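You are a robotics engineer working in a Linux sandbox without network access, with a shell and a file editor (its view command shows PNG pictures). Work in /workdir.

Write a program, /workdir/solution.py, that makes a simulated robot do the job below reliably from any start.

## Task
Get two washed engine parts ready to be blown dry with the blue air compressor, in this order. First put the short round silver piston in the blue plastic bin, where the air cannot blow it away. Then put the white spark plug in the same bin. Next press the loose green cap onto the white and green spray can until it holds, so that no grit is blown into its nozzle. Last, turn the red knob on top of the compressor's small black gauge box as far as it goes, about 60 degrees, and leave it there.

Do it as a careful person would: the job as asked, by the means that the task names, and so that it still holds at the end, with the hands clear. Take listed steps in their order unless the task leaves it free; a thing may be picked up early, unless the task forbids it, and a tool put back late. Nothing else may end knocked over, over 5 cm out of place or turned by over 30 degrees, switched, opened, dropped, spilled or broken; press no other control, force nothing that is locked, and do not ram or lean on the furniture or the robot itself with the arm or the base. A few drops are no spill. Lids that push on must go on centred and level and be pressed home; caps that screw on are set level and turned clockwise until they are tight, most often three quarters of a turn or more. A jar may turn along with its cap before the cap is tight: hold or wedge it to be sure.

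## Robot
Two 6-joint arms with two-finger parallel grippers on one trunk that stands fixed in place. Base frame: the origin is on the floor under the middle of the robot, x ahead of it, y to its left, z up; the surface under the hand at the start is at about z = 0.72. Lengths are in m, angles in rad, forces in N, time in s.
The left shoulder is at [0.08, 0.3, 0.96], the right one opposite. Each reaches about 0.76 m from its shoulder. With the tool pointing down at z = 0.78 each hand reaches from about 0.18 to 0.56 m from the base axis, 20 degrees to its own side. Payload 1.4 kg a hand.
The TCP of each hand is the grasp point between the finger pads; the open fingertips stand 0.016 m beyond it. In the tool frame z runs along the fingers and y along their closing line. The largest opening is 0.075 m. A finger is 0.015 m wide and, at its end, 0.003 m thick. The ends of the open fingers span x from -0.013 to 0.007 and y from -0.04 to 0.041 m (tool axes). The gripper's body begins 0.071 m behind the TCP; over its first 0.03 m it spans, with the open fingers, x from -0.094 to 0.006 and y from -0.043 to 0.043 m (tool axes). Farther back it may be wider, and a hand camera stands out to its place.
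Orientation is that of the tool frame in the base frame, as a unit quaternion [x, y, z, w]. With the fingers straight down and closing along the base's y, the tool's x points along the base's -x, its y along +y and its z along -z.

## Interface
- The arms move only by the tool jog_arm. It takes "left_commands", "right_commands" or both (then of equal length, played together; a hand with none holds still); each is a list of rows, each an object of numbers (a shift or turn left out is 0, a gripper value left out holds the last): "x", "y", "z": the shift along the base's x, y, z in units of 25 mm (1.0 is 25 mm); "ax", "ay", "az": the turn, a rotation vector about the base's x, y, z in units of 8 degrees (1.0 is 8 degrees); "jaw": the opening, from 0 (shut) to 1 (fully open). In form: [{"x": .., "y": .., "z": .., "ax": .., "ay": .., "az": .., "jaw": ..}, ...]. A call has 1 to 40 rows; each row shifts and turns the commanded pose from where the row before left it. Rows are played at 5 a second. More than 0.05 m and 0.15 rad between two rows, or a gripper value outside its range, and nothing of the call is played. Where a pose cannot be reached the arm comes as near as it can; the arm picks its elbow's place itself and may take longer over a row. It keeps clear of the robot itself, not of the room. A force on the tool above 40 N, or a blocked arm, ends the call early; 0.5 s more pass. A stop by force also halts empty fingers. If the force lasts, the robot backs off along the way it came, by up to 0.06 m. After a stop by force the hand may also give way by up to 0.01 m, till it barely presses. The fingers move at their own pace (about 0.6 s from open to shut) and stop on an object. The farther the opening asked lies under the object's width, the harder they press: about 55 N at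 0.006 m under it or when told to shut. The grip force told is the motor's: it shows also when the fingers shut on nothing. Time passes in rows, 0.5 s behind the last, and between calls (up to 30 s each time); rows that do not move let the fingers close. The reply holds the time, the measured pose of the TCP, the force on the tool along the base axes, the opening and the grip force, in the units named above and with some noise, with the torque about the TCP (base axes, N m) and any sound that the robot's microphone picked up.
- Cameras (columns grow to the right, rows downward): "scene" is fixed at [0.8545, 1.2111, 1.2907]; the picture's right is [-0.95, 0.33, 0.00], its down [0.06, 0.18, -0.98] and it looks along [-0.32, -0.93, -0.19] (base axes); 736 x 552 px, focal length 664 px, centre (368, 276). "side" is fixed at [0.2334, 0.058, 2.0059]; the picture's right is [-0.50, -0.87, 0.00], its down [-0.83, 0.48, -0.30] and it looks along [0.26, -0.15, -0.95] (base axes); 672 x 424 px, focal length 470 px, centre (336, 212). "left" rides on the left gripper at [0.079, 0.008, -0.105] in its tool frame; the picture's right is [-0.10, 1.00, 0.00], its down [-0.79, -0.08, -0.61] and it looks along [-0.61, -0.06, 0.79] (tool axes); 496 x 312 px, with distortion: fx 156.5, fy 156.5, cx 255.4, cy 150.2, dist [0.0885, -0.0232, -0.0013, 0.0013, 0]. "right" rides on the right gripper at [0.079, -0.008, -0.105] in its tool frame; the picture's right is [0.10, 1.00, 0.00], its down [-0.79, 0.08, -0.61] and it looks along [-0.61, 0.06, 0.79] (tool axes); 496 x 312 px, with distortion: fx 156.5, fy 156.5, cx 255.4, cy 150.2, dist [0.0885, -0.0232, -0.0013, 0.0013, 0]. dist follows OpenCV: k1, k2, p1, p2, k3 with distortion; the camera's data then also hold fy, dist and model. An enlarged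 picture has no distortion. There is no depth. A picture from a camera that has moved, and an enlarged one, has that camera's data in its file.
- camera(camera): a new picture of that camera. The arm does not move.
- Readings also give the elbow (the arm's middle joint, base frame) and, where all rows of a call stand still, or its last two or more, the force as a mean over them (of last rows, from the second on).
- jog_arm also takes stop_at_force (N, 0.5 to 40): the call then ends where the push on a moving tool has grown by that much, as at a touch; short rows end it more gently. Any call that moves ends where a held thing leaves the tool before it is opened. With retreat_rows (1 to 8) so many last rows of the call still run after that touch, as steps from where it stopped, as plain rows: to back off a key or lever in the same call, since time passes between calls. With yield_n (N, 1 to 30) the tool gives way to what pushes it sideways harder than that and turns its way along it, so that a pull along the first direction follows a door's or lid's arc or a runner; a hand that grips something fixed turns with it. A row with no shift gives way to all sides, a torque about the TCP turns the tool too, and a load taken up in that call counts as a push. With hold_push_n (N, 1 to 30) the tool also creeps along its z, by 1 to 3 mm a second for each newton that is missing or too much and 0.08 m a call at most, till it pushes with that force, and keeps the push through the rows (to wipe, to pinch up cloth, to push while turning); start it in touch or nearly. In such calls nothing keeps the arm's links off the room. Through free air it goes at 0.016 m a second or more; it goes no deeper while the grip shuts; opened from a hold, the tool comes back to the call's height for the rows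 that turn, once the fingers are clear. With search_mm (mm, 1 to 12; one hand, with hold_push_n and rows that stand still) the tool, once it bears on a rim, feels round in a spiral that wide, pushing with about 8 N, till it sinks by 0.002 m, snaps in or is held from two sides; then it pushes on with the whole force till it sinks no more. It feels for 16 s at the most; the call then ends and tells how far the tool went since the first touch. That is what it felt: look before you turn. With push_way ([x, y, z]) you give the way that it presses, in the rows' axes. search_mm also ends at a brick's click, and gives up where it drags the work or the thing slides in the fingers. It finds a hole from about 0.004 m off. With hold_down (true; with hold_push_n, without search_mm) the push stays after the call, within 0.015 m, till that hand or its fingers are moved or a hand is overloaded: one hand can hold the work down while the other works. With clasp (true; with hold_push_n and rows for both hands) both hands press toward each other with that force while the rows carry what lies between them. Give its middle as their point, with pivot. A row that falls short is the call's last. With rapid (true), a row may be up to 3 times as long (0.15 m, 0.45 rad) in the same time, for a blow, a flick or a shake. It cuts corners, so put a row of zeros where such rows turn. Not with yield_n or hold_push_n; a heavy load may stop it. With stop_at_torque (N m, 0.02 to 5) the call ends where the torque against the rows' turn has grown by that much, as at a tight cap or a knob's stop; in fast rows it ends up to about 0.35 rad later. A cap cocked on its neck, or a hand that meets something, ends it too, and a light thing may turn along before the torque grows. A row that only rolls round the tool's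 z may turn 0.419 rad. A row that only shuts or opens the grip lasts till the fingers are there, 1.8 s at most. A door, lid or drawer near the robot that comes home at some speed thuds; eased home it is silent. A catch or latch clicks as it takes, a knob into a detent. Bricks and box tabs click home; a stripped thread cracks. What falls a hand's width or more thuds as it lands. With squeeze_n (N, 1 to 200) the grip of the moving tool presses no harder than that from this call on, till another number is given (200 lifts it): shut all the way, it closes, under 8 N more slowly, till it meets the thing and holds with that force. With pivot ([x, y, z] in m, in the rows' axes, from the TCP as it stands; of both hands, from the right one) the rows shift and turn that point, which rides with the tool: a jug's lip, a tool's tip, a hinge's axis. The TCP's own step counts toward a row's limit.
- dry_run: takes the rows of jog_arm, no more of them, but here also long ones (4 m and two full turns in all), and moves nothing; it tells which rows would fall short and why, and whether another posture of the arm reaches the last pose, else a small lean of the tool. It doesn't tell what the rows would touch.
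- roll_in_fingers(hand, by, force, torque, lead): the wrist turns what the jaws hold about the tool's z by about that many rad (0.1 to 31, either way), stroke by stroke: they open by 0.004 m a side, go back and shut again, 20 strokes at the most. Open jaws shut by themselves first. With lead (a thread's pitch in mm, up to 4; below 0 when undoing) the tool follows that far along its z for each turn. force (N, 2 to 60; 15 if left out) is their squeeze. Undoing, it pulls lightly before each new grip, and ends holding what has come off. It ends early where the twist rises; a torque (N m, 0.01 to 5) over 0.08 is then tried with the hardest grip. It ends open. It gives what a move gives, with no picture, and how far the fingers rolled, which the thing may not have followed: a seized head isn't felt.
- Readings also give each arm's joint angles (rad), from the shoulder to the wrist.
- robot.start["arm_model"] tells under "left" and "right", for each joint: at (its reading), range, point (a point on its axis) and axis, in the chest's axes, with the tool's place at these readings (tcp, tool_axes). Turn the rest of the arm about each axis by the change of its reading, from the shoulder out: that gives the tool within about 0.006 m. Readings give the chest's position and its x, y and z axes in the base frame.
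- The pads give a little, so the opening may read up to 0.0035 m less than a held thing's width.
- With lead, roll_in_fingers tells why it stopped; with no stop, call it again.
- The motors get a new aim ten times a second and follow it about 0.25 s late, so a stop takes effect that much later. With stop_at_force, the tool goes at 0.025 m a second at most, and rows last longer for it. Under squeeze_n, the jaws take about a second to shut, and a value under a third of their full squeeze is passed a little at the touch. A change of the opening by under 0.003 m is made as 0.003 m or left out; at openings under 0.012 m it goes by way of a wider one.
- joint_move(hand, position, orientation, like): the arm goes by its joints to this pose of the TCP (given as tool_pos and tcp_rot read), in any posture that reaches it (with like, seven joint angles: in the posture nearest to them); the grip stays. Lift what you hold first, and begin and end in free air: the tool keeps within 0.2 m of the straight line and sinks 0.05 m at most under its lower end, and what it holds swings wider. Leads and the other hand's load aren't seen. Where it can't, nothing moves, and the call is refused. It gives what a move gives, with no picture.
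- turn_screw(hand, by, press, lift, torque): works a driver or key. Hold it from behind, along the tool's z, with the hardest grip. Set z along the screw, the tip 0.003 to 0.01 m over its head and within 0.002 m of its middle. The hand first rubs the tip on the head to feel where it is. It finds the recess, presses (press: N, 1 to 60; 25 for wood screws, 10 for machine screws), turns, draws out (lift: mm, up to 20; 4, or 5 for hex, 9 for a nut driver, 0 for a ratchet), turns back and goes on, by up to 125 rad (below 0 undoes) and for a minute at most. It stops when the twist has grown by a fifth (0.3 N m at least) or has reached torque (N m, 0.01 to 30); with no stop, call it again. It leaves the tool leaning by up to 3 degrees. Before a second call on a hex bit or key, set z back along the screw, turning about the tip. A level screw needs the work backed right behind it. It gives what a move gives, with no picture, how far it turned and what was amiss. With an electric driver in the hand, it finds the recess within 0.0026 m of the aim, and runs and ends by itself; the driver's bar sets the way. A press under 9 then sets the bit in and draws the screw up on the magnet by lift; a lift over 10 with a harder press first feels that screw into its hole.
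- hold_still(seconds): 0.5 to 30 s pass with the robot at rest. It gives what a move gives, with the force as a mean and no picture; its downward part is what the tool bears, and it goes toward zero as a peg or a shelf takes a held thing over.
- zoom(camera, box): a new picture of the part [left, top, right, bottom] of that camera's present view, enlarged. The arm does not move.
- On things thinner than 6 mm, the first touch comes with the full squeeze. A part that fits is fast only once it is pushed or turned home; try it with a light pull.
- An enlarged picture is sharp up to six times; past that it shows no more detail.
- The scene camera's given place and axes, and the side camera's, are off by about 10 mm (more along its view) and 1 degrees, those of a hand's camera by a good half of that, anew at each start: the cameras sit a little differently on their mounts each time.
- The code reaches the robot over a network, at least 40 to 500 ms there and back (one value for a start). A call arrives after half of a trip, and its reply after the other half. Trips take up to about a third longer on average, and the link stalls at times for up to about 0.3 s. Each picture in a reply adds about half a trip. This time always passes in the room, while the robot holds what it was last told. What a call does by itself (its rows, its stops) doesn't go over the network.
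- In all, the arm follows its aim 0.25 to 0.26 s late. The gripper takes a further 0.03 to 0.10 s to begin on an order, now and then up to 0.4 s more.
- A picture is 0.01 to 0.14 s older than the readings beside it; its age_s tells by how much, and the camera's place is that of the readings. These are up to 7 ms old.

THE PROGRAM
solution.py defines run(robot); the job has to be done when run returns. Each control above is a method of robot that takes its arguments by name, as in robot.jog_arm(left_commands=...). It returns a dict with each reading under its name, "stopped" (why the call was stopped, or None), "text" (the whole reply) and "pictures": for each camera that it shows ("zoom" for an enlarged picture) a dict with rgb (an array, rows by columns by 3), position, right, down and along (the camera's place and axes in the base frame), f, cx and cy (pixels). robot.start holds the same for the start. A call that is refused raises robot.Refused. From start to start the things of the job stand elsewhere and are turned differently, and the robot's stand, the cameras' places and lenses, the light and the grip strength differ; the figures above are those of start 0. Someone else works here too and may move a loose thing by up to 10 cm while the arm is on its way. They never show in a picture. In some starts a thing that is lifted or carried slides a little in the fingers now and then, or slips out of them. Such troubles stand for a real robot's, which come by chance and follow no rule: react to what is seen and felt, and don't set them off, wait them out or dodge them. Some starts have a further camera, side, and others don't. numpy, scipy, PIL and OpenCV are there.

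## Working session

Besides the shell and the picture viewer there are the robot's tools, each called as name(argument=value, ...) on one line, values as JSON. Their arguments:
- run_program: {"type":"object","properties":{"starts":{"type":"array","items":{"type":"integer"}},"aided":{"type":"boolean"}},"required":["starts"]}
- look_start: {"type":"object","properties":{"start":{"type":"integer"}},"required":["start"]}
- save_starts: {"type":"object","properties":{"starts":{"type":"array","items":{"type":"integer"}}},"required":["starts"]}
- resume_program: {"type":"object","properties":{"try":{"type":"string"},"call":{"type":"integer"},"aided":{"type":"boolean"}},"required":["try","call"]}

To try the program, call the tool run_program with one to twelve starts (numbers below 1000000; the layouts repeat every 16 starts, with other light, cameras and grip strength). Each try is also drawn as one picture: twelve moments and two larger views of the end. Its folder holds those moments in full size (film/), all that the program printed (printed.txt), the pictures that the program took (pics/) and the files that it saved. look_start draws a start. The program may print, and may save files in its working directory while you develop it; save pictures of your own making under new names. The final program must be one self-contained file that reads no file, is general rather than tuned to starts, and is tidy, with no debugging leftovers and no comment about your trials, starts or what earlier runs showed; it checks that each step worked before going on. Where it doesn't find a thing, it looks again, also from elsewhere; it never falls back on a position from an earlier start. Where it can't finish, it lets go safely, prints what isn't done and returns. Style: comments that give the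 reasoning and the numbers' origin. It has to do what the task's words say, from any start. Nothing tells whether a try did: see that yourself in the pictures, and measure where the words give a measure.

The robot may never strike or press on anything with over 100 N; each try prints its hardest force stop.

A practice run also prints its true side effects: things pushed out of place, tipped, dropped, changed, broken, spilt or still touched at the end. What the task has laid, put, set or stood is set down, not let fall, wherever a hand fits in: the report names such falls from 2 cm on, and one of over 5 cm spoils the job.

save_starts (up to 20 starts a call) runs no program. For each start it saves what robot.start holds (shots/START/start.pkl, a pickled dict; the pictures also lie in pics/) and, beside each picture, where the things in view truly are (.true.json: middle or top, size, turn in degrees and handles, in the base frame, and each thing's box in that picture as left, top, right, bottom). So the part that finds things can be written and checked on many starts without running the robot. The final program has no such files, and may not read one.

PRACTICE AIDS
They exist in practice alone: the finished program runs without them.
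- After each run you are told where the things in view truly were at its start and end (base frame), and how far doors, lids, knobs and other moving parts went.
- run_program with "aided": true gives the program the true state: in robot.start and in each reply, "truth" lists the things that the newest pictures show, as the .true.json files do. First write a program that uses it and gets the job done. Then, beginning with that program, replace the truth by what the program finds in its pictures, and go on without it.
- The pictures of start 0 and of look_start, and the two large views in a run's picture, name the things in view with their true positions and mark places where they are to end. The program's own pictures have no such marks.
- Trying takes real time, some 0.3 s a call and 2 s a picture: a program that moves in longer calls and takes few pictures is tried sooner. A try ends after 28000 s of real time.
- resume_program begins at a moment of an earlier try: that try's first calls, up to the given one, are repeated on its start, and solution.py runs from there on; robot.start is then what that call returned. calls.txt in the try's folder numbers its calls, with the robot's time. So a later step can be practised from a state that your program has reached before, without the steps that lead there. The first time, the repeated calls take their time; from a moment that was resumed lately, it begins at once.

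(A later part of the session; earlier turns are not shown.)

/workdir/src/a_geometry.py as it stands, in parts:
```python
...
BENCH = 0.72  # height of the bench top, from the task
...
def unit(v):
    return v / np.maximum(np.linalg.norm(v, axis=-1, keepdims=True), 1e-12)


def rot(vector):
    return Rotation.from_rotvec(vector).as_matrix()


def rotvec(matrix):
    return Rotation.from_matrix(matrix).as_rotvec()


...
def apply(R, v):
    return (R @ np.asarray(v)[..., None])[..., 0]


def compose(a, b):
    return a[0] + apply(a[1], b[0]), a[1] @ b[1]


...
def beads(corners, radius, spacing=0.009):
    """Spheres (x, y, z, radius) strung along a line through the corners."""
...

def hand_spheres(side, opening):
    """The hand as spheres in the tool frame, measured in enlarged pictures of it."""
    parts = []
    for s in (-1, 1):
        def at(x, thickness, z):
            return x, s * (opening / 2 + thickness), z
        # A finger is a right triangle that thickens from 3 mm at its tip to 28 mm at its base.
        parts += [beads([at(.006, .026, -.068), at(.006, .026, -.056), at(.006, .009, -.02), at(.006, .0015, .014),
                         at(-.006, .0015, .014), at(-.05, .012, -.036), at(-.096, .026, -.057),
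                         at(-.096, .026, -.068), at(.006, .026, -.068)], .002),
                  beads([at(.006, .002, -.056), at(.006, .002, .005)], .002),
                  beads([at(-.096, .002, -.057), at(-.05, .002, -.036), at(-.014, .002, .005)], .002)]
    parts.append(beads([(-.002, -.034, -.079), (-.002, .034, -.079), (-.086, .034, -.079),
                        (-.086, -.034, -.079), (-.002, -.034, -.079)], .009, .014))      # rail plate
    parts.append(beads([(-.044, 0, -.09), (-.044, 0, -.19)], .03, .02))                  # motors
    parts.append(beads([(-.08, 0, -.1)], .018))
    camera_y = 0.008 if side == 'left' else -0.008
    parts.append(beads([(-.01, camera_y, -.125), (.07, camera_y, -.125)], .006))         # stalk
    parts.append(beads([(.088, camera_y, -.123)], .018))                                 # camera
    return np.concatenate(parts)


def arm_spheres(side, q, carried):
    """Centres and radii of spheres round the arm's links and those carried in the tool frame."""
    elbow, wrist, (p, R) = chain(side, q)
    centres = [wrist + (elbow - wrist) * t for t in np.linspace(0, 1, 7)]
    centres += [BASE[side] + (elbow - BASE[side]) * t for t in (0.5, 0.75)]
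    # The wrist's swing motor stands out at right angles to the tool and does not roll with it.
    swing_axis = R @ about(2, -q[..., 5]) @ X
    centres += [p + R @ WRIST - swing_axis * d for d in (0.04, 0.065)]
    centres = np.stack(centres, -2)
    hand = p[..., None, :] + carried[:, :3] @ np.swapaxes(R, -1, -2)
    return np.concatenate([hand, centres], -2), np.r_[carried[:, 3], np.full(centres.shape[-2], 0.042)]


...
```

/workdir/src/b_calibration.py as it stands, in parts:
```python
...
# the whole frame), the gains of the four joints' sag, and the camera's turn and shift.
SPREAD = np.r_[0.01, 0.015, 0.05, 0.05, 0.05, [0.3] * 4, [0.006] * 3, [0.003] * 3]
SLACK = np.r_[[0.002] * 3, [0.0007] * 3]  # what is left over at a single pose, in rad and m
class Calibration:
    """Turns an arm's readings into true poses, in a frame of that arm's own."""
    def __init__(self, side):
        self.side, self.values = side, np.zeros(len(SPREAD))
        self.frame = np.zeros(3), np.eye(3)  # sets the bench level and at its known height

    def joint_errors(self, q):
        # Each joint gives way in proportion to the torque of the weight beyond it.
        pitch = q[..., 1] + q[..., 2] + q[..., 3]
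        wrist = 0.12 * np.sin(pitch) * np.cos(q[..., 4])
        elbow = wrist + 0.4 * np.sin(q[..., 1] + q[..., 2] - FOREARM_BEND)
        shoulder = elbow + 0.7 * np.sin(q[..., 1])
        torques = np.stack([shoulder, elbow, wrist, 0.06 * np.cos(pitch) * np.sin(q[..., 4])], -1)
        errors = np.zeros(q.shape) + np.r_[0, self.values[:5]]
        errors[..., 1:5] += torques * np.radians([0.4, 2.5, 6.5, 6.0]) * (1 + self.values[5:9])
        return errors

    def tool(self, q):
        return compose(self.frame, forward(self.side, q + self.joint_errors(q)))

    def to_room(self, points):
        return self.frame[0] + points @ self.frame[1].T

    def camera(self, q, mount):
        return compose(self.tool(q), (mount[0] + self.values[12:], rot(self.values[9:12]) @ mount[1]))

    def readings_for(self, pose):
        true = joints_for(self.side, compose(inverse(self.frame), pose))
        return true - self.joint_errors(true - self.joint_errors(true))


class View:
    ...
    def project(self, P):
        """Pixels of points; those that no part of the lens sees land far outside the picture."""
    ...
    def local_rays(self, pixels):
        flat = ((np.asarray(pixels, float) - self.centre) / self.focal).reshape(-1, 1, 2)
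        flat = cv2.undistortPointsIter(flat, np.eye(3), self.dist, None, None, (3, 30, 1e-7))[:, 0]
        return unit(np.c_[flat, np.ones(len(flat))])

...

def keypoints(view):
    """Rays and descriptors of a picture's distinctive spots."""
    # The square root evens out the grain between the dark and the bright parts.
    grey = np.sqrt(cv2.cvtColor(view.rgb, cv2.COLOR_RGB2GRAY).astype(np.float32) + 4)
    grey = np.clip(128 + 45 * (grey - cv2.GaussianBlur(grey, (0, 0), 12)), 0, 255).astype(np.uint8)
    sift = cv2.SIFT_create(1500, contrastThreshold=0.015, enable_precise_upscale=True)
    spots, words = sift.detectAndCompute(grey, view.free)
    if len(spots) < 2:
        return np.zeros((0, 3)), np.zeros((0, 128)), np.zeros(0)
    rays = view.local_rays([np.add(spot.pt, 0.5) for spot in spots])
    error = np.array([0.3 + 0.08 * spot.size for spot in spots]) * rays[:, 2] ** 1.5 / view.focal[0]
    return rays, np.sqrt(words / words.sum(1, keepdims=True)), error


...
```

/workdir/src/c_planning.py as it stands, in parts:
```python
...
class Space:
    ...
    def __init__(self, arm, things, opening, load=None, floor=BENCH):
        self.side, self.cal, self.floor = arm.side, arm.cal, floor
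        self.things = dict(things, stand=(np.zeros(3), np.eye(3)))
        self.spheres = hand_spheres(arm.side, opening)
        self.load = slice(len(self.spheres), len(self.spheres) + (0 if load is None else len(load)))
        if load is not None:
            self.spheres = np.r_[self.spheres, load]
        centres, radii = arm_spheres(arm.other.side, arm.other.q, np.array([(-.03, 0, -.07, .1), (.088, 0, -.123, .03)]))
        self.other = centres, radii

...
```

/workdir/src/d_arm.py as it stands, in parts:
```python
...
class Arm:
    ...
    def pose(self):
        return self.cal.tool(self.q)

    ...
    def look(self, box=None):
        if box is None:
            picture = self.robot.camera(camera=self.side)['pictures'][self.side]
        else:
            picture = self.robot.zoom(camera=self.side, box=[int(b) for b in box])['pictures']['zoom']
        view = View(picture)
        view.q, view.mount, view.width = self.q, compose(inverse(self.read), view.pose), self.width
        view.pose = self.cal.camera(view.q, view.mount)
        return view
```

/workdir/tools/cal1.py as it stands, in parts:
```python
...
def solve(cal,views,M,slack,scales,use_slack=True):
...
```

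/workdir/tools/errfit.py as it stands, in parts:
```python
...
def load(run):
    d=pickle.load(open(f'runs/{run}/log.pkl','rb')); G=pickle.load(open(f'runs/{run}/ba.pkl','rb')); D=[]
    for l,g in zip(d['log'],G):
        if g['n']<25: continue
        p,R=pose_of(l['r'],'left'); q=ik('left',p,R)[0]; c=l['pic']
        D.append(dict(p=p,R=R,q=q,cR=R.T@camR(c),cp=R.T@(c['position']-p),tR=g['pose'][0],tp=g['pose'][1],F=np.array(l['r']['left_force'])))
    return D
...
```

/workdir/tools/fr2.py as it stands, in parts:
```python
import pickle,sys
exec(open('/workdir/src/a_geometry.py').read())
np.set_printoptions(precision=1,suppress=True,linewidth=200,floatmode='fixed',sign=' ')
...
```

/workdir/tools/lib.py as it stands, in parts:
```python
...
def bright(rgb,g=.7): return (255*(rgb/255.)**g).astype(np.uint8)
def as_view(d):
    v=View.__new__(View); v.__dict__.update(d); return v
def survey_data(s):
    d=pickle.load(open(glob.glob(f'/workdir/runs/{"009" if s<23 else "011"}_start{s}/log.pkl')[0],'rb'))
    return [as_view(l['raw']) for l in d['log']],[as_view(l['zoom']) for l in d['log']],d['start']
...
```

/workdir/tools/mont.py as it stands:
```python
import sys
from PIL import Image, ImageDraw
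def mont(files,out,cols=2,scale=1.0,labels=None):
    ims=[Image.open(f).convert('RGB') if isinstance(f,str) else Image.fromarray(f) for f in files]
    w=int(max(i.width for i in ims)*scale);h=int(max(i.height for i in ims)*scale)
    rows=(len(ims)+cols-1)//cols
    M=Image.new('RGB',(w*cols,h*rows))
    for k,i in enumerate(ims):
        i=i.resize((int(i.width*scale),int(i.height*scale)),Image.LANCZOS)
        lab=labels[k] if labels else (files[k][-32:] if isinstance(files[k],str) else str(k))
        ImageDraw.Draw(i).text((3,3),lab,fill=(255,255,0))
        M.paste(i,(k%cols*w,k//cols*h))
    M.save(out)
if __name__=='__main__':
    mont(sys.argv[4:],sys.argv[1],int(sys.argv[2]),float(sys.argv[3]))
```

View /workdir/view/a.png

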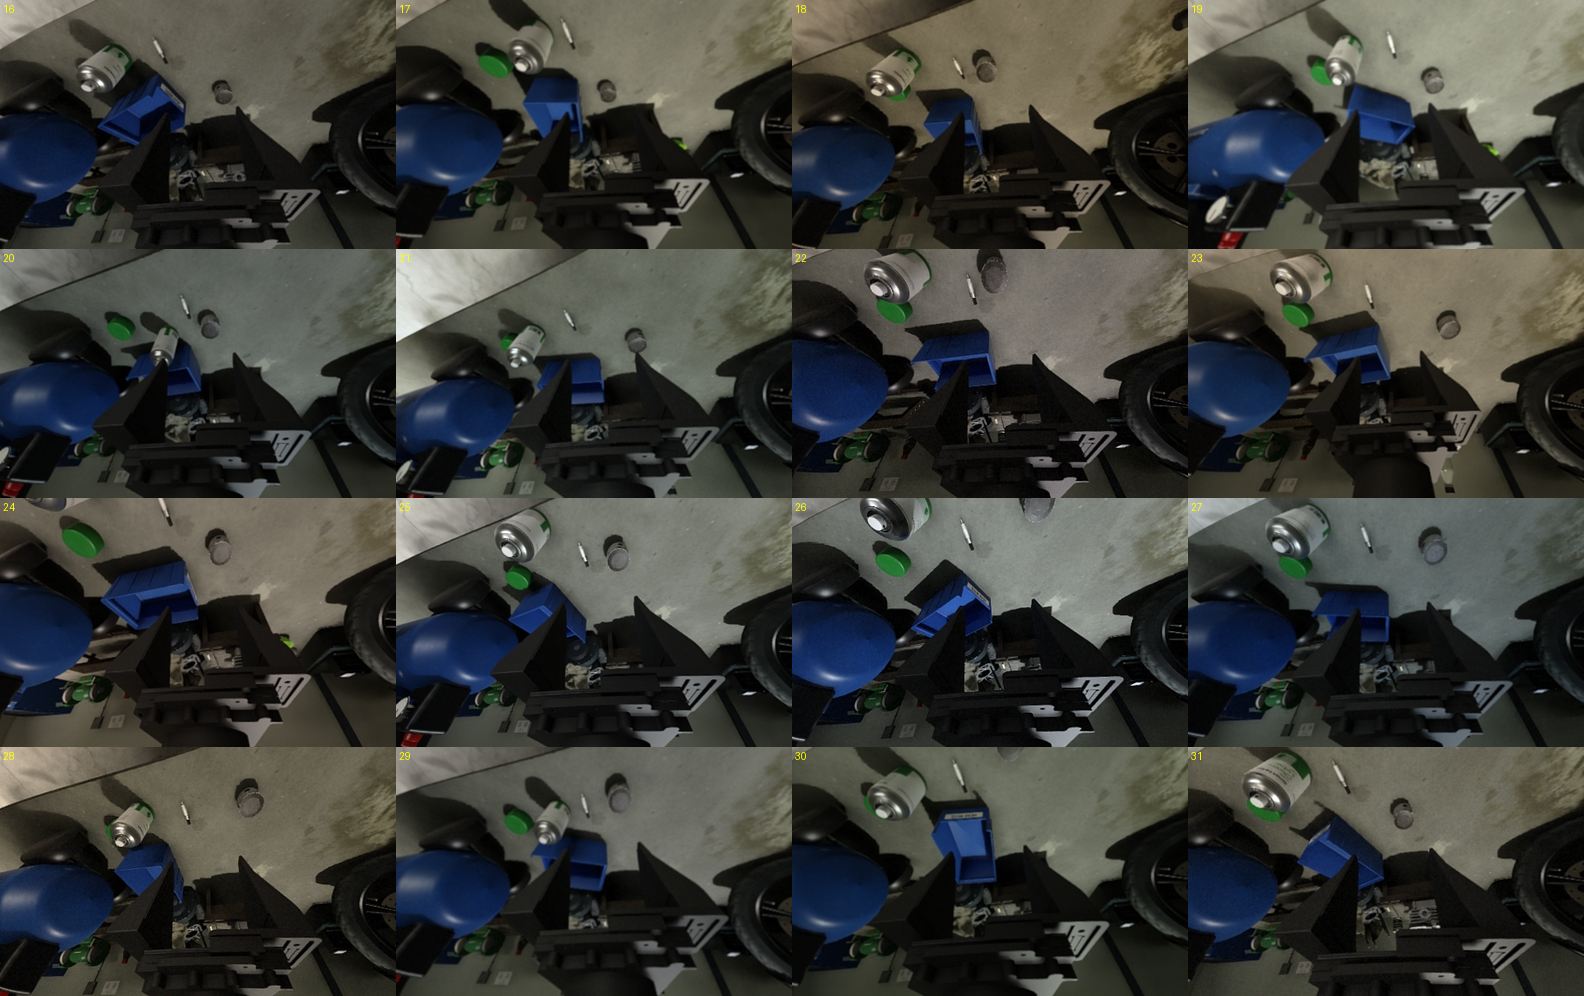

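View /workdir/view/b.png

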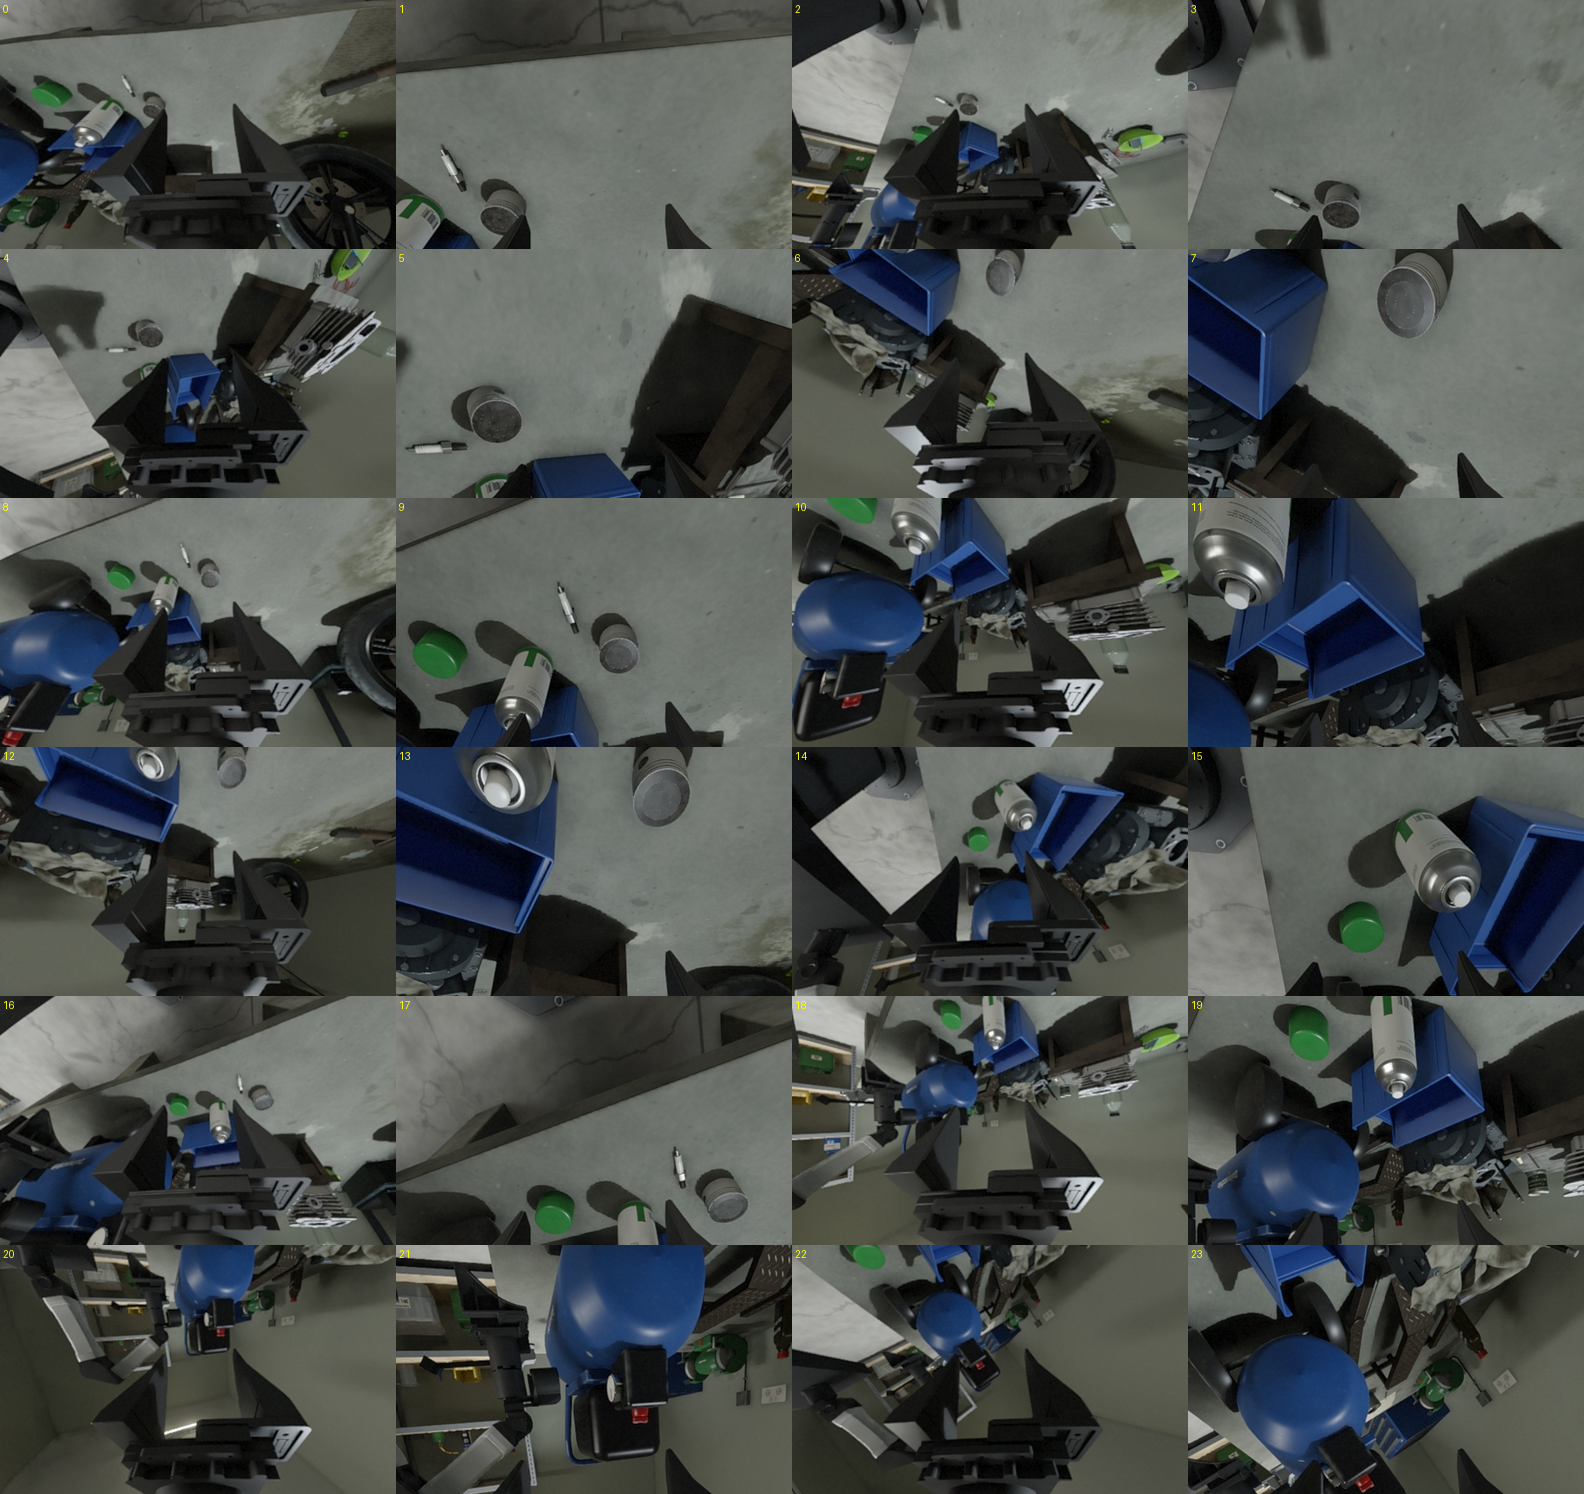

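```bash
cd /workdir && python3 - <<'EOF'
s=open('src/a_geometry.py').read()
a=s.index("def hand_spheres("); b=s.index("def arm_spheres(")
s=s[:a]+'''def hand_parts(side, opening):
    """Both fingers, the body and the camera as spheres in the tool frame, measured in pictures."""
    parts = []
    for s in (-1, 1):
        def at(x, thickness, z):
            return x, s * (opening / 2 + thickness), z
        # A finger is a right triangle that thickens from 3 mm at its tip to 28 mm at its base.
        parts.append(np.r_[
            beads([at(.006, .026, -.068), at(.006, .026, -.056), at(.006, .009, -.02), at(.006, .0015, .014),
                   at(-.006, .0015, .014), at(-.05, .012, -.036), at(-.096, .026, -.057),
                   at(-.096, .026, -.068), at(.006, .026, -.068)], .002),
            beads([at(.006, .002, -.056), at(.006, .002, .005)], .002),
            beads([at(-.096, .002, -.057), at(-.05, .002, -.036), at(-.014, .002, .005)], .002)])
    parts.append(np.r_[beads([(-.002, -.034, -.079), (-.002, .034, -.079), (-.086, .034, -.079),
                              (-.086, -.034, -.079), (-.002, -.034, -.079)], .009, .014),    # rail plate
                       beads([(-.044, 0, -.09), (-.044, 0, -.19)], .03, .02),                # motors
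                       beads([(-.08, 0, -.1)], .018)])
    y = 0.008 if side == 'left' else -0.008
    parts.append(np.r_[beads([(-.01, y, -.125), (.07, y, -.125)], .006), beads([(.088, y, -.123)], .018)])
    return parts


'''+s[b:]
open('src/a_geometry.py','w').write(s)
s=open('src/c_planning.py').read()
s=s.replace("self.spheres = hand_spheres(arm.side, opening)","self.spheres = np.concatenate(hand_parts(arm.side, opening))")
open('src/c_planning.py','w').write(s)

s=open('src/b_calibration.py').read()
a=s.index("def keypoints(")
s=s[:a].rstrip()+'''

    def hide(self, spheres, margin):
        """Marks the part of the picture that a convex body, given as spheres, covers."""
        points = (spheres[:, None, :3] + (spheres[:, None, 3:] + margin) * np.r_[np.eye(3), -np.eye(3)]).reshape(-1, 3)
        pixels = self.project(points)
        pixels = pixels[pixels[:, 0] > -1e4]
        if len(pixels) > 2:
            cv2.fillConvexPoly(self.free, cv2.convexHull(pixels.astype(np.int32)), 0)


def keypoints(view, zoomed):
    """Rays, descriptors and the rays' errors for the spots in a picture and an enlarged part of it."""
    rest = view.free.copy()
    corners = view.project(zoomed.pose[0] + zoomed.rays([(0, 0), zoomed.size])).astype(int)
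    cv2.rectangle(rest, corners[0], corners[1], 0, -1)
    rays, words, errors = [np.zeros((0, 3))], [np.zeros((0, 128))], [np.zeros(0)]
    for picture, mask in ((view, rest), (zoomed, zoomed.free)):
        # The square root evens out the grain between the dark and the bright parts.
        grey = np.sqrt(cv2.cvtColor(picture.rgb, cv2.COLOR_RGB2GRAY).astype(np.float32) + 4)
        grey = np.clip(128 + 45 * (grey - cv2.GaussianBlur(grey, (0, 0), 12)), 0, 255).astype(np.uint8)
        sift = cv2.SIFT_create(900, contrastThreshold=0.012, enable_precise_upscale=True)
        spots, found = sift.detectAndCompute(grey, mask)
        if spots:
            rays.append(picture.local_rays([np.add(spot.pt, 0.5) for spot in spots]))
            words.append(np.sqrt(found / found.sum(1, keepdims=True)))
            errors.append(np.array([0.3 + 0.08 * spot.size for spot in spots]) * rays[-1][:, 2] ** 1.5 / picture.focal[0])
    return np.concatenate(rays), np.concatenate(words), np.concatenate(errors)


class Matches:
    """Pairs of spots that look alike and whose rays pass each other within the angle gate."""

    def __init__(self, views, keys, gate, ratio):
        found = [np.zeros((0, 9))]
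        for i, j in zip(*np.triu_indices(len(views), 1)):
            base = views[j].pose[0] - views[i].pose[0]
            if np.linalg.norm(base) < 0.02 or min(len(keys[i][0]), len(keys[j][0])) < 2:
                continue
            a, b = keys[i][0] @ views[i].pose[1].T, keys[j][0] @ views[j].pose[1].T
            unlike = np.sqrt(np.maximum(1 - keys[i][1] @ keys[j][1].T, 0))
            mate, two = unlike.argmin(1), np.partition(unlike, 1, axis=1)
            good = (two[:, 0] < ratio * two[:, 1]) & (unlike.argmin(0)[mate] == np.arange(len(mate)))
            good &= np.abs((unit(np.cross(base, a)) * b[mate]).sum(1)) < gate
            good &= (b[mate] - a) @ unit(base) < gate  # the rays meet in front of the cameras
            found.append(np.c_[np.tile((i, j), (good.sum(), 1)), keys[i][0][good], keys[j][0][mate[good]],
                               np.hypot(keys[i][2][good], keys[j][2][mate[good]])])
        found = np.concatenate(found)
        self.i, self.j = found[:, :2].T.astype(int)
        self.a, self.b, self.error = found[:, 2:5], found[:, 5:8], found[:, 8]

    def misses(self, position, R):
        """By how much the rays miss each other, in units of their error, for these camera poses."""
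        a, b = apply(R[self.i], self.a), apply(R[self.j], self.b)
        base = unit(position[self.j] - position[self.i])
        u, v = np.cross(base, a), np.cross(base, b)
        return (u * b).sum(1) / np.sqrt(((u * u + v * v).sum(1)) / 2 + 1e-4) / self.error

    def points(self, position, R):
        """Where the rays meet, and the error of each point's height."""
        a, b = apply(R[self.i], self.a), apply(R[self.j], self.b)
        normal = np.cross(a, b)
        sine = np.maximum(np.linalg.norm(normal, axis=1), 1e-6)
        depth = (np.cross(position[self.j] - position[self.i], b) * normal).sum(1) / sine ** 2
        return position[self.i] + a * depth[:, None], np.abs(depth) * self.error / sine


def calibrate(cal, stations):
    """Fits the calibration to pairs of a picture and an enlarged part of it; gives the spots found."""
    views = [view for view, _ in stations]
    keys = [keypoints(*station) for station in stations]
    q = np.array([view.q for view in views])
    mounts = tuple(np.array([view.mount[k] for view in views]) for k in (0, 1))
    count = len(SPREAD)

    def poses(x):
        cal.values, slack = x[:count] * SPREAD, x[count:].reshape(-1, 6) * SLACK
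        position, R = cal.camera(q, mounts)
        return position + slack[:, 3:], rot(slack[:, :3]) @ R

    x = np.r_[cal.values / SPREAD, np.zeros(6 * len(views))]
    # First with a wide gate and only the clearest matches; wrong ones lose their weight by degrees.
    for gate, ratio, scales in ((0.1, 0.75, (30, 20, 14, 10, 7, 5, 4, 3, 2, 2)), (0.012, 0.88, (2, 1.5, 1.5))):
        for view, *pose in zip(views, *poses(x)):
            view.pose = tuple(pose)
        pairs = Matches(views, keys, gate, ratio)
        for scale in scales:
            e = pairs.misses(*poses(x))
            J = np.stack([pairs.misses(*poses(x + 1e-3 * step)) - e for step in np.eye(len(x))], 1) / 1e-3
            weight = 0.5 / (scale + e * e / scale) ** 2
            H = J.T @ (J * weight[:, None]) + np.eye(len(x))
            x = x - np.linalg.solve(H, J.T @ (weight * e) + x)
    good = np.abs(pairs.misses(*poses(x))) < 1.5
    points, errors = pairs.points(*poses(x))
    cal.doubt = np.sqrt(np.diag(np.linalg.inv(H))[:count]) * SPREAD
    return points[good], errors[good]


def level(cal, points, errors):
    """Turns and shifts the arm's frame so that the spots on the bench lie level at its height."""
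    near = (np.abs(points[:, 2] - BENCH) < 0.04) & (errors < 0.01)
    middle = np.array([0.5, 0.2, BENCH])
    points, errors = points[near] - middle, np.hypot(errors[near], 0.0007)
    A = np.c_[np.ones(len(points)), points[:, :2]]
    planes = np.stack(np.meshgrid(np.arange(-.03, .03, .001), *[np.arange(-.024, .025, .004)] * 2), -1).reshape(-1, 3)
    support = np.array([np.exp(-0.5 * ((A @ plane - points[:, 2]) / (errors + 0.001)) ** 2) @ (1 / errors) for plane in planes])
    plane = planes[support.argmax()]
    for _ in range(8):
        weight = 1 / (errors + (A @ plane - points[:, 2]) ** 2 / (2 * errors)) ** 2
        plane = np.linalg.solve(A.T @ (A * weight[:, None]) + np.diag([1e3, 1e4, 1e4]), A.T @ (weight * points[:, 2]))
    R = rot([-plane[2], plane[1], 0])
    cal.frame = compose((middle - R @ (middle + plane[0] * Z), R), cal.frame)
    return int((np.abs(A @ plane - points[:, 2]) < 2 * errors).sum())
'''
s=s.replace("""        self.side, self.values = side, np.zeros(len(SPREAD))
""","""        self.side, self.values, self.doubt = side, np.zeros(len(SPREAD)), SPREAD
""")
s=s.replace('''    def readings_for(self, pose):''','''    def place(self, view):
        """Gives a view of this arm's camera its true pose, and marks what the hand hides in it."""
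        view.pose = self.camera(view.q, view.mount)
        position, R = self.tool(view.q)
        view.free[:] = 1
        for part in hand_parts(self.side, view.width)[:3] + view.load:
            view.hide(np.c_[position + part[:, :3] @ R.T, part[:, 3]], 0.0015 + 1.5 * self.doubt[12:].max())
        return view

    def readings_for(self, pose):''')
open('src/b_calibration.py','w').write(s)
s=open('src/d_arm.py').read()
s=s.replace("""        view.pose = self.cal.camera(view.q, view.mount)
        return view""","""        view.load = [] if self.load is None else [self.load]
        return self.cal.place(view)""")
open('src/d_arm.py','w').write(s)
s=open('tools/lib.py').read()
s=s.replace("v.__dict__.update(d); return v","v.load=[]; v.__dict__.update(d); return v")
open('tools/lib.py','w').write(s)
EOF
cat > tools/cal2.py <<'EOF'
from lib import *
for s in map(int,sys.argv[1:]):
    t0=time.time(); R,Zm,st=survey_data(s); cal=Calibration('left')
    for v in R+Zm: cal.place(v)
    P,E=calibrate(cal,list(zip(R,Zm))); n=level(cal,P,E)
    for v in R+Zm: cal.place(v)
    print(s,len(P),'bench',n,'off',np.degrees(cal.values[:5]).round(1),'sag',cal.values[5:9].round(2),'cam',np.degrees(cal.values[9:12]).round(1),(cal.values[12:]*1e3).round(1),'sd',(cal.doubt[12:]*1e3).round(1),'tilt',np.degrees(rotvec(cal.frame[1]))[:2].round(2),'dz %.1f'%((cal.to_room(np.array([.5,.2,.72]))[2]-.72)*1e3),'%.0fs'%(time.time()-t0),flush=True)
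    pickle.dump((vars(cal),P,E),open(f'/tmp/cal{s}.pkl','wb'))
EOF
cat >> tools/lib.py <<'EOF'
def calibrated(s):
    R,Zm,st=survey_data(s); cal=Calibration('left'); cal.__dict__.update(pickle.load(open(f'/tmp/cal{s}.pkl','rb'))[0])
    for v in R+Zm: cal.place(v)
    return R,Zm,cal
EOF
export OMP_NUM_THREADS=1 OPENBLAS_NUM_THREADS=1; python3 tools/cal2.py 24 25 26 27 28 29 30 31 > /tmp/a.txt & python3 tools/cal2.py 16 17 18 19 20 21 22 23; wait; cat /tmp/a.txt
python3 - <<'EOF'
import sys; sys.path.insert(0,'/workdir/tools')
from lib import *
ims=[]
for s in (16,19,22,30):
    R,Zm,cal=calibrated(s)
    for v in (R[1],Zm[1]):
        im=bright(v.rgb,.5); im[(cv2.morphologyEx(v.free,cv2.MORPH_GRADIENT,np.ones((2,2))))>0]=(255,255,0); ims.append(im)
mont(ims,'view/a.png',4,.8)
EOF
```

```text
16 1196 bench 299 off [ 0.1 -0.3  1.5  0.9  1.7] sag [ 0.15 -0.18 -0.3   0.02] cam [-0.2 -0.3 -0. ] [1.6 1.3 5.3] sd [0.6 0.9 0.9] tilt [ 0.24 -0.9 ] dz 5.1 4s
17 1764 bench 703 off [-0.2 -0.6 -2.5 -1.3  0.2] sag [ 0.12 -0.19 -0.3   0.09] cam [0.1 0.3 0. ] [ 4.9 -0.7 -0.6] sd [0.6 0.9 1. ] tilt [ 0.15 -0.5 ] dz 7.6 4s
18 1340 bench 410 off [-0.3 -0.2  1.  -1.1 -0.4] sag [ 0.01 -0.16 -0.27  0.12] cam [-0.1  0.3  0. ] [ 1.9 -0.3  1.8] sd [0.6 0.9 0.9] tilt [-0.2  -0.62] dz 5.7 4s
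19 1266 bench 307 off [-0.  -0.7 -1.9  3.1  2.4] sag [ 0.08 -0.24 -0.41 -0.01] cam [-0.4 -0.2  0.1] [-3.2 -2.4  6.3] sd [0.6 0.8 0.9] tilt [ 0.22 -0.58] dz 4.1 4s
20 1608 bench 632 off [-0.  -0.2 -0.3  1.2 -0.4] sag [ 0.02 -0.22 -0.34  0.05] cam [ 0.6  0.5 -0.2] [-1.5  5.   1.9] sd [0.6 0.9 0.9] tilt [-0.05 -0.81] dz 6.2 4s
21 1242 bench 342 off [ 0.  -0.6  2.4  2.3  4.6] sag [ 0.1  -0.14 -0.17  0.05] cam [-0.4 -0.1  0.2] [ 2.4 -3.3  1.8] sd [0.7 0.9 0.8] tilt [ 0.17 -0.81] dz 5.2 4s
22 781 bench 119 off [-0.  -0.2  1.3  0.7 -4.8] sag [ 0.01 -0.1  -0.15  0.13] cam [ 0.  -0.2  0.1] [ 2.4 -4.3  0.9] sd [0.8 0.9 1.1] tilt [ 0.3  -0.27] dz 3.2 4s
23 1240 bench 338 off [-0.1 -0.3  3.   2.1 -3.5] sag [-0.04 -0.11 -0.02  0.27] cam [-0.2  0.3 -0.1] [  7.    2.9 -10.2] sd [0.7 0.9 0.8] tilt [ 0.4  -0.53] dz 8.9 4s
24 1620 bench 664 off [ 0.2 -0.6 -2.1  0.1  0.4] sag [ 0.14 -0.12 -0.2   0.05] cam [-0.1 -0.2 -0. ] [1.7 1.5 0.8] sd [0.7 0.9 1. ] tilt [ 0.06 -1.01] dz 12.7 4s
25 2048 bench 1181 off [ 0.1 -0.1  0.7  2.   1.1] sag [ 0.05 -0.15 -0.32  0.04] cam [ 0.3 -0.4 -0. ] [-6.2  0.9  5.1] sd [0.6 0.8 1.1] tilt [ 0.29 -0.9 ] dz 9.6 4s
26 926 bench 222 off [-0.3 -0.7 -0.3 -0.4 -0.5] sag [ 0.04 -0.22 -0.33  0.03] cam [-0.4  0.1  0. ] [-2.5 -1.8  4.1] sd [0.6 0.8 1.1] tilt [ 0.37 -0.13] dz 5.1 4s
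27 1233 bench 330 off [ 0.2 -0.2  1.   1.   0.1] sag [ 0.05 -0.15 -0.32  0.01] cam [-0.1 -0.1  0. ] [-0.2 -1.4  2.8] sd [0.7 0.8 1. ] tilt [-0.01 -0.71] dz 6.6 4s
28 876 bench 203 off [-0.2 -0.1  3.2  0.8 -2.2] sag [ 0.04 -0.1  -0.28  0.03] cam [0.1 0.  0. ] [ 4.3 -0.8  3.2] sd [0.7 0.9 1.1] tilt [-0.14 -0.91] dz 4.3 4s
29 1225 bench 258 off [ 0.4 -0.3  3.7  2.6 -3.7] sag [ 0.12 -0.12 -0.14  0.07] cam [ 0.3 -0.6  0. ] [-8.3 -3.8  0.7] sd [0.6 0.8 1. ] tilt [ 0.08 -1.39] dz 11.4 4s
30 1501 bench 590 off [-0.3 -0.4 -2.1 -1.1 -1.2] sag [-0.   -0.18 -0.29  0.04] cam [-0.5  0.6 -0.2] [-8.2  5.4  3.7] sd [0.7 0.8 1. ] tilt [ 0.26 -0.36] dz 7.3 4s
31 1000 bench 196 off [-0.  -0.5 -3.7 -0.5 -0.6] sag [ 0.1  -0.2  -0.37  0.01] cam [0.2 0.2 0. ] [-7.  -1.4  8.9] sd [0.8 0.9 1.1] tilt [ 0.11 -0.72] dz 7.5 4s
```

View /workdir/view/a.png

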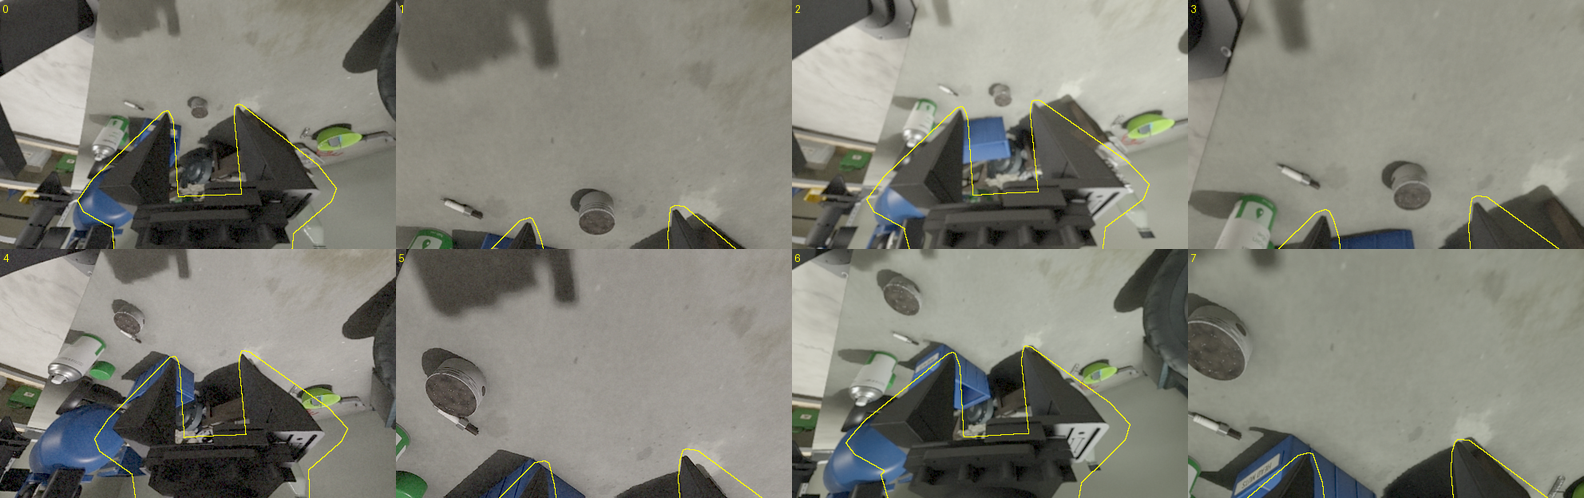

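```bash
cd /workdir && sed -i 's/\[0.006\] \* 3, \[0.003\] \* 3\]/[0.006] * 3, [0.0045] * 3]/; s/np.radians(\[0.4, 2.5, 6.5, 6.0\])/np.radians([0.45, 2.0, 4.5, 6.0])/' src/b_calibration.py && export OMP_NUM_THREADS=1 OPENBLAS_NUM_THREADS=1; python3 tools/cal2.py 24 25 26 27 28 29 30 31 > /tmp/a.txt & python3 tools/cal2.py 16 17 18 19 20 21 22 23 >/tmp/b.txt; wait; cat /tmp/b.txt /tmp/a.txt | cut -d' ' -f5- | head -16
cat > tools/tips.py <<'EOF'
from lib import *
ims=[]
for s in range(16,32):
    R,Zm,cal=calibrated(s); v=Zm[0]; g=np.percentile([z.rgb.astype(np.float32).mean(2) for z in Zm],75,axis=0); T=cal.tool(v.q)
    row=[]
    for sg in (-1,1):
        # plane x=0.007 of the tool: y across, z along
        y,z=np.meshgrid(sg*.0375+np.arange(-.012,.012,.0002),np.arange(.026,.002,-.0002)); P=T[0]+np.stack([0*y+.007,y,z],-1)@T[1].T
        uv=v.project(P).astype(np.float32)-.5; im=cv2.remap(g,uv[...,0],uv[...,1],cv2.INTER_LINEAR); im=np.clip(im/np.percentile(im,90)*220,0,255).astype(np.uint8); im=np.dstack([im]*3)
        im[50,:]=(255,0,0); im[:,60]=(255,0,0); row.append(im)
    ims.append(np.hstack(row))
mont(ims,'view/a.png',4,1.5,labels=[str(s) for s in range(16,32)])
EOF
python3 tools/tips.py
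```

```text
off [-0.  -0.2  1.6  0.9  1.7] sag [ 0.13 -0.09 -0.12  0.03] cam [-0.2 -0.3  0. ] [1.7 1.4 5.3] sd [0.6 0.9 0.9] tilt [ 0.21 -0.93] dz 4.9 4s
off [-0.2 -0.5 -2.4 -1.3  0.2] sag [ 0.07 -0.11 -0.11  0.09] cam [0.1 0.2 0. ] [ 5.2 -0.7 -0.8] sd [0.7 0.9 1. ] tilt [ 0.17 -0.49] dz 7.1 4s
off [-0.4 -0.1  1.  -1.1 -0.4] sag [-0.02 -0.08 -0.11  0.11] cam [-0.1  0.3 -0. ] [ 1.9 -0.4  1.5] sd [0.7 0.9 1. ] tilt [-0.19 -0.64] dz 4.9 4s
off [-0.1 -0.6 -2.   3.1  2.4] sag [ 0.04 -0.14 -0.2   0.01] cam [-0.4 -0.2  0.1] [-3.2 -2.7  6.7] sd [0.7 0.9 1. ] tilt [ 0.23 -0.59] dz 4.7 4s
off [-0.1 -0.1 -0.3  1.2 -0.5] sag [-0.02 -0.13 -0.17  0.04] cam [ 0.6  0.5 -0.1] [-1.5  5.4  1.8] sd [0.6 0.9 0.9] tilt [-0.05 -0.8 ] dz 5.8 4s
off [-0.  -0.4  2.4  2.3  4.6] sag [ 0.04 -0.05  0.    0.05] cam [-0.4 -0.1  0.1] [ 2.6 -3.5  1.7] sd [0.7 0.9 0.8] tilt [ 0.18 -0.79] dz 5.0 4s
off [-0.1 -0.1  1.3  0.7 -4.8] sag [-0.02 -0.03 -0.01  0.12] cam [ 0.  -0.2 -0. ] [ 2.5 -4.7  0.2] sd [0.8 0.9 1.1] tilt [ 0.35 -0.4 ] dz 1.9 4s
off [-0.1 -0.4  3.3  2.  -3.5] sag [-0.05 -0.07  0.02  0.17] cam [-0.1  0.3 -0.1] [  6.8   3.3 -12.6] sd [0.7 0.9 1. ] tilt [ 0.44 -0.58] dz 5.9 4s
off [ 0.1 -0.5 -2.1  0.   0.4] sag [ 0.1  -0.05 -0.05  0.05] cam [-0.1 -0.2 -0. ] [1.7 1.8 0.4] sd [0.7 0.9 1. ] tilt [ 0.05 -1.03] dz 12.2 4s
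off [ 0.1 -0.   0.8  1.9  1.1] sag [-0.   -0.07 -0.12  0.06] cam [ 0.4 -0.4 -0. ] [-6.4  0.9  5.3] sd [0.7 0.9 1.1] tilt [ 0.29 -0.9 ] dz 9.6 4s
off [-0.3 -0.6 -0.2 -0.4 -0.5] sag [-0.   -0.13 -0.12  0.04] cam [-0.4  0.1  0. ] [-2.7 -1.8  4.4] sd [0.7 0.9 1.1] tilt [ 0.4  -0.12] dz 5.0 4s
off [ 0.1 -0.2  1.1  1.   0.1] sag [ 0.01 -0.08 -0.14  0.02] cam [-0.1 -0.2  0. ] [-0.1 -1.4  2.8] sd [0.7 0.9 1. ] tilt [ 0.01 -0.7 ] dz 6.0 4s
off [-0.2  0.1  3.1  0.7 -2.2] sag [-0.04 -0.04 -0.1   0.07] cam [ 0.1  0.  -0. ] [ 4.8 -0.9  3.9] sd [0.7 0.9 1. ] tilt [-0.13 -0.83] dz 5.5 4s
off [ 0.3 -0.1  3.8  2.6 -3.7] sag [ 0.11 -0.05 -0.01  0.05] cam [ 0.3 -0.6 -0. ] [-8.9 -4.  -0. ] sd [0.6 0.9 1.1] tilt [ 0.04 -1.44] dz 10.2 4s
off [-0.4 -0.4 -1.9 -1.1 -1.3] sag [-0.04 -0.1  -0.12  0.05] cam [-0.5  0.6 -0.1] [-8.4  6.   3.6] sd [0.7 0.8 1. ] tilt [ 0.23 -0.35] dz 6.2 4s
off [ 0.1 -0.4 -3.8 -0.5 -0.6] sag [ 0.03 -0.11 -0.13  0.07] cam [0.2 0.3 0. ] [-7.1 -1.4 10.4] sd [0.8 0.9 1.1] tilt [ 0.19 -0.74] dz 10.3 4s
```

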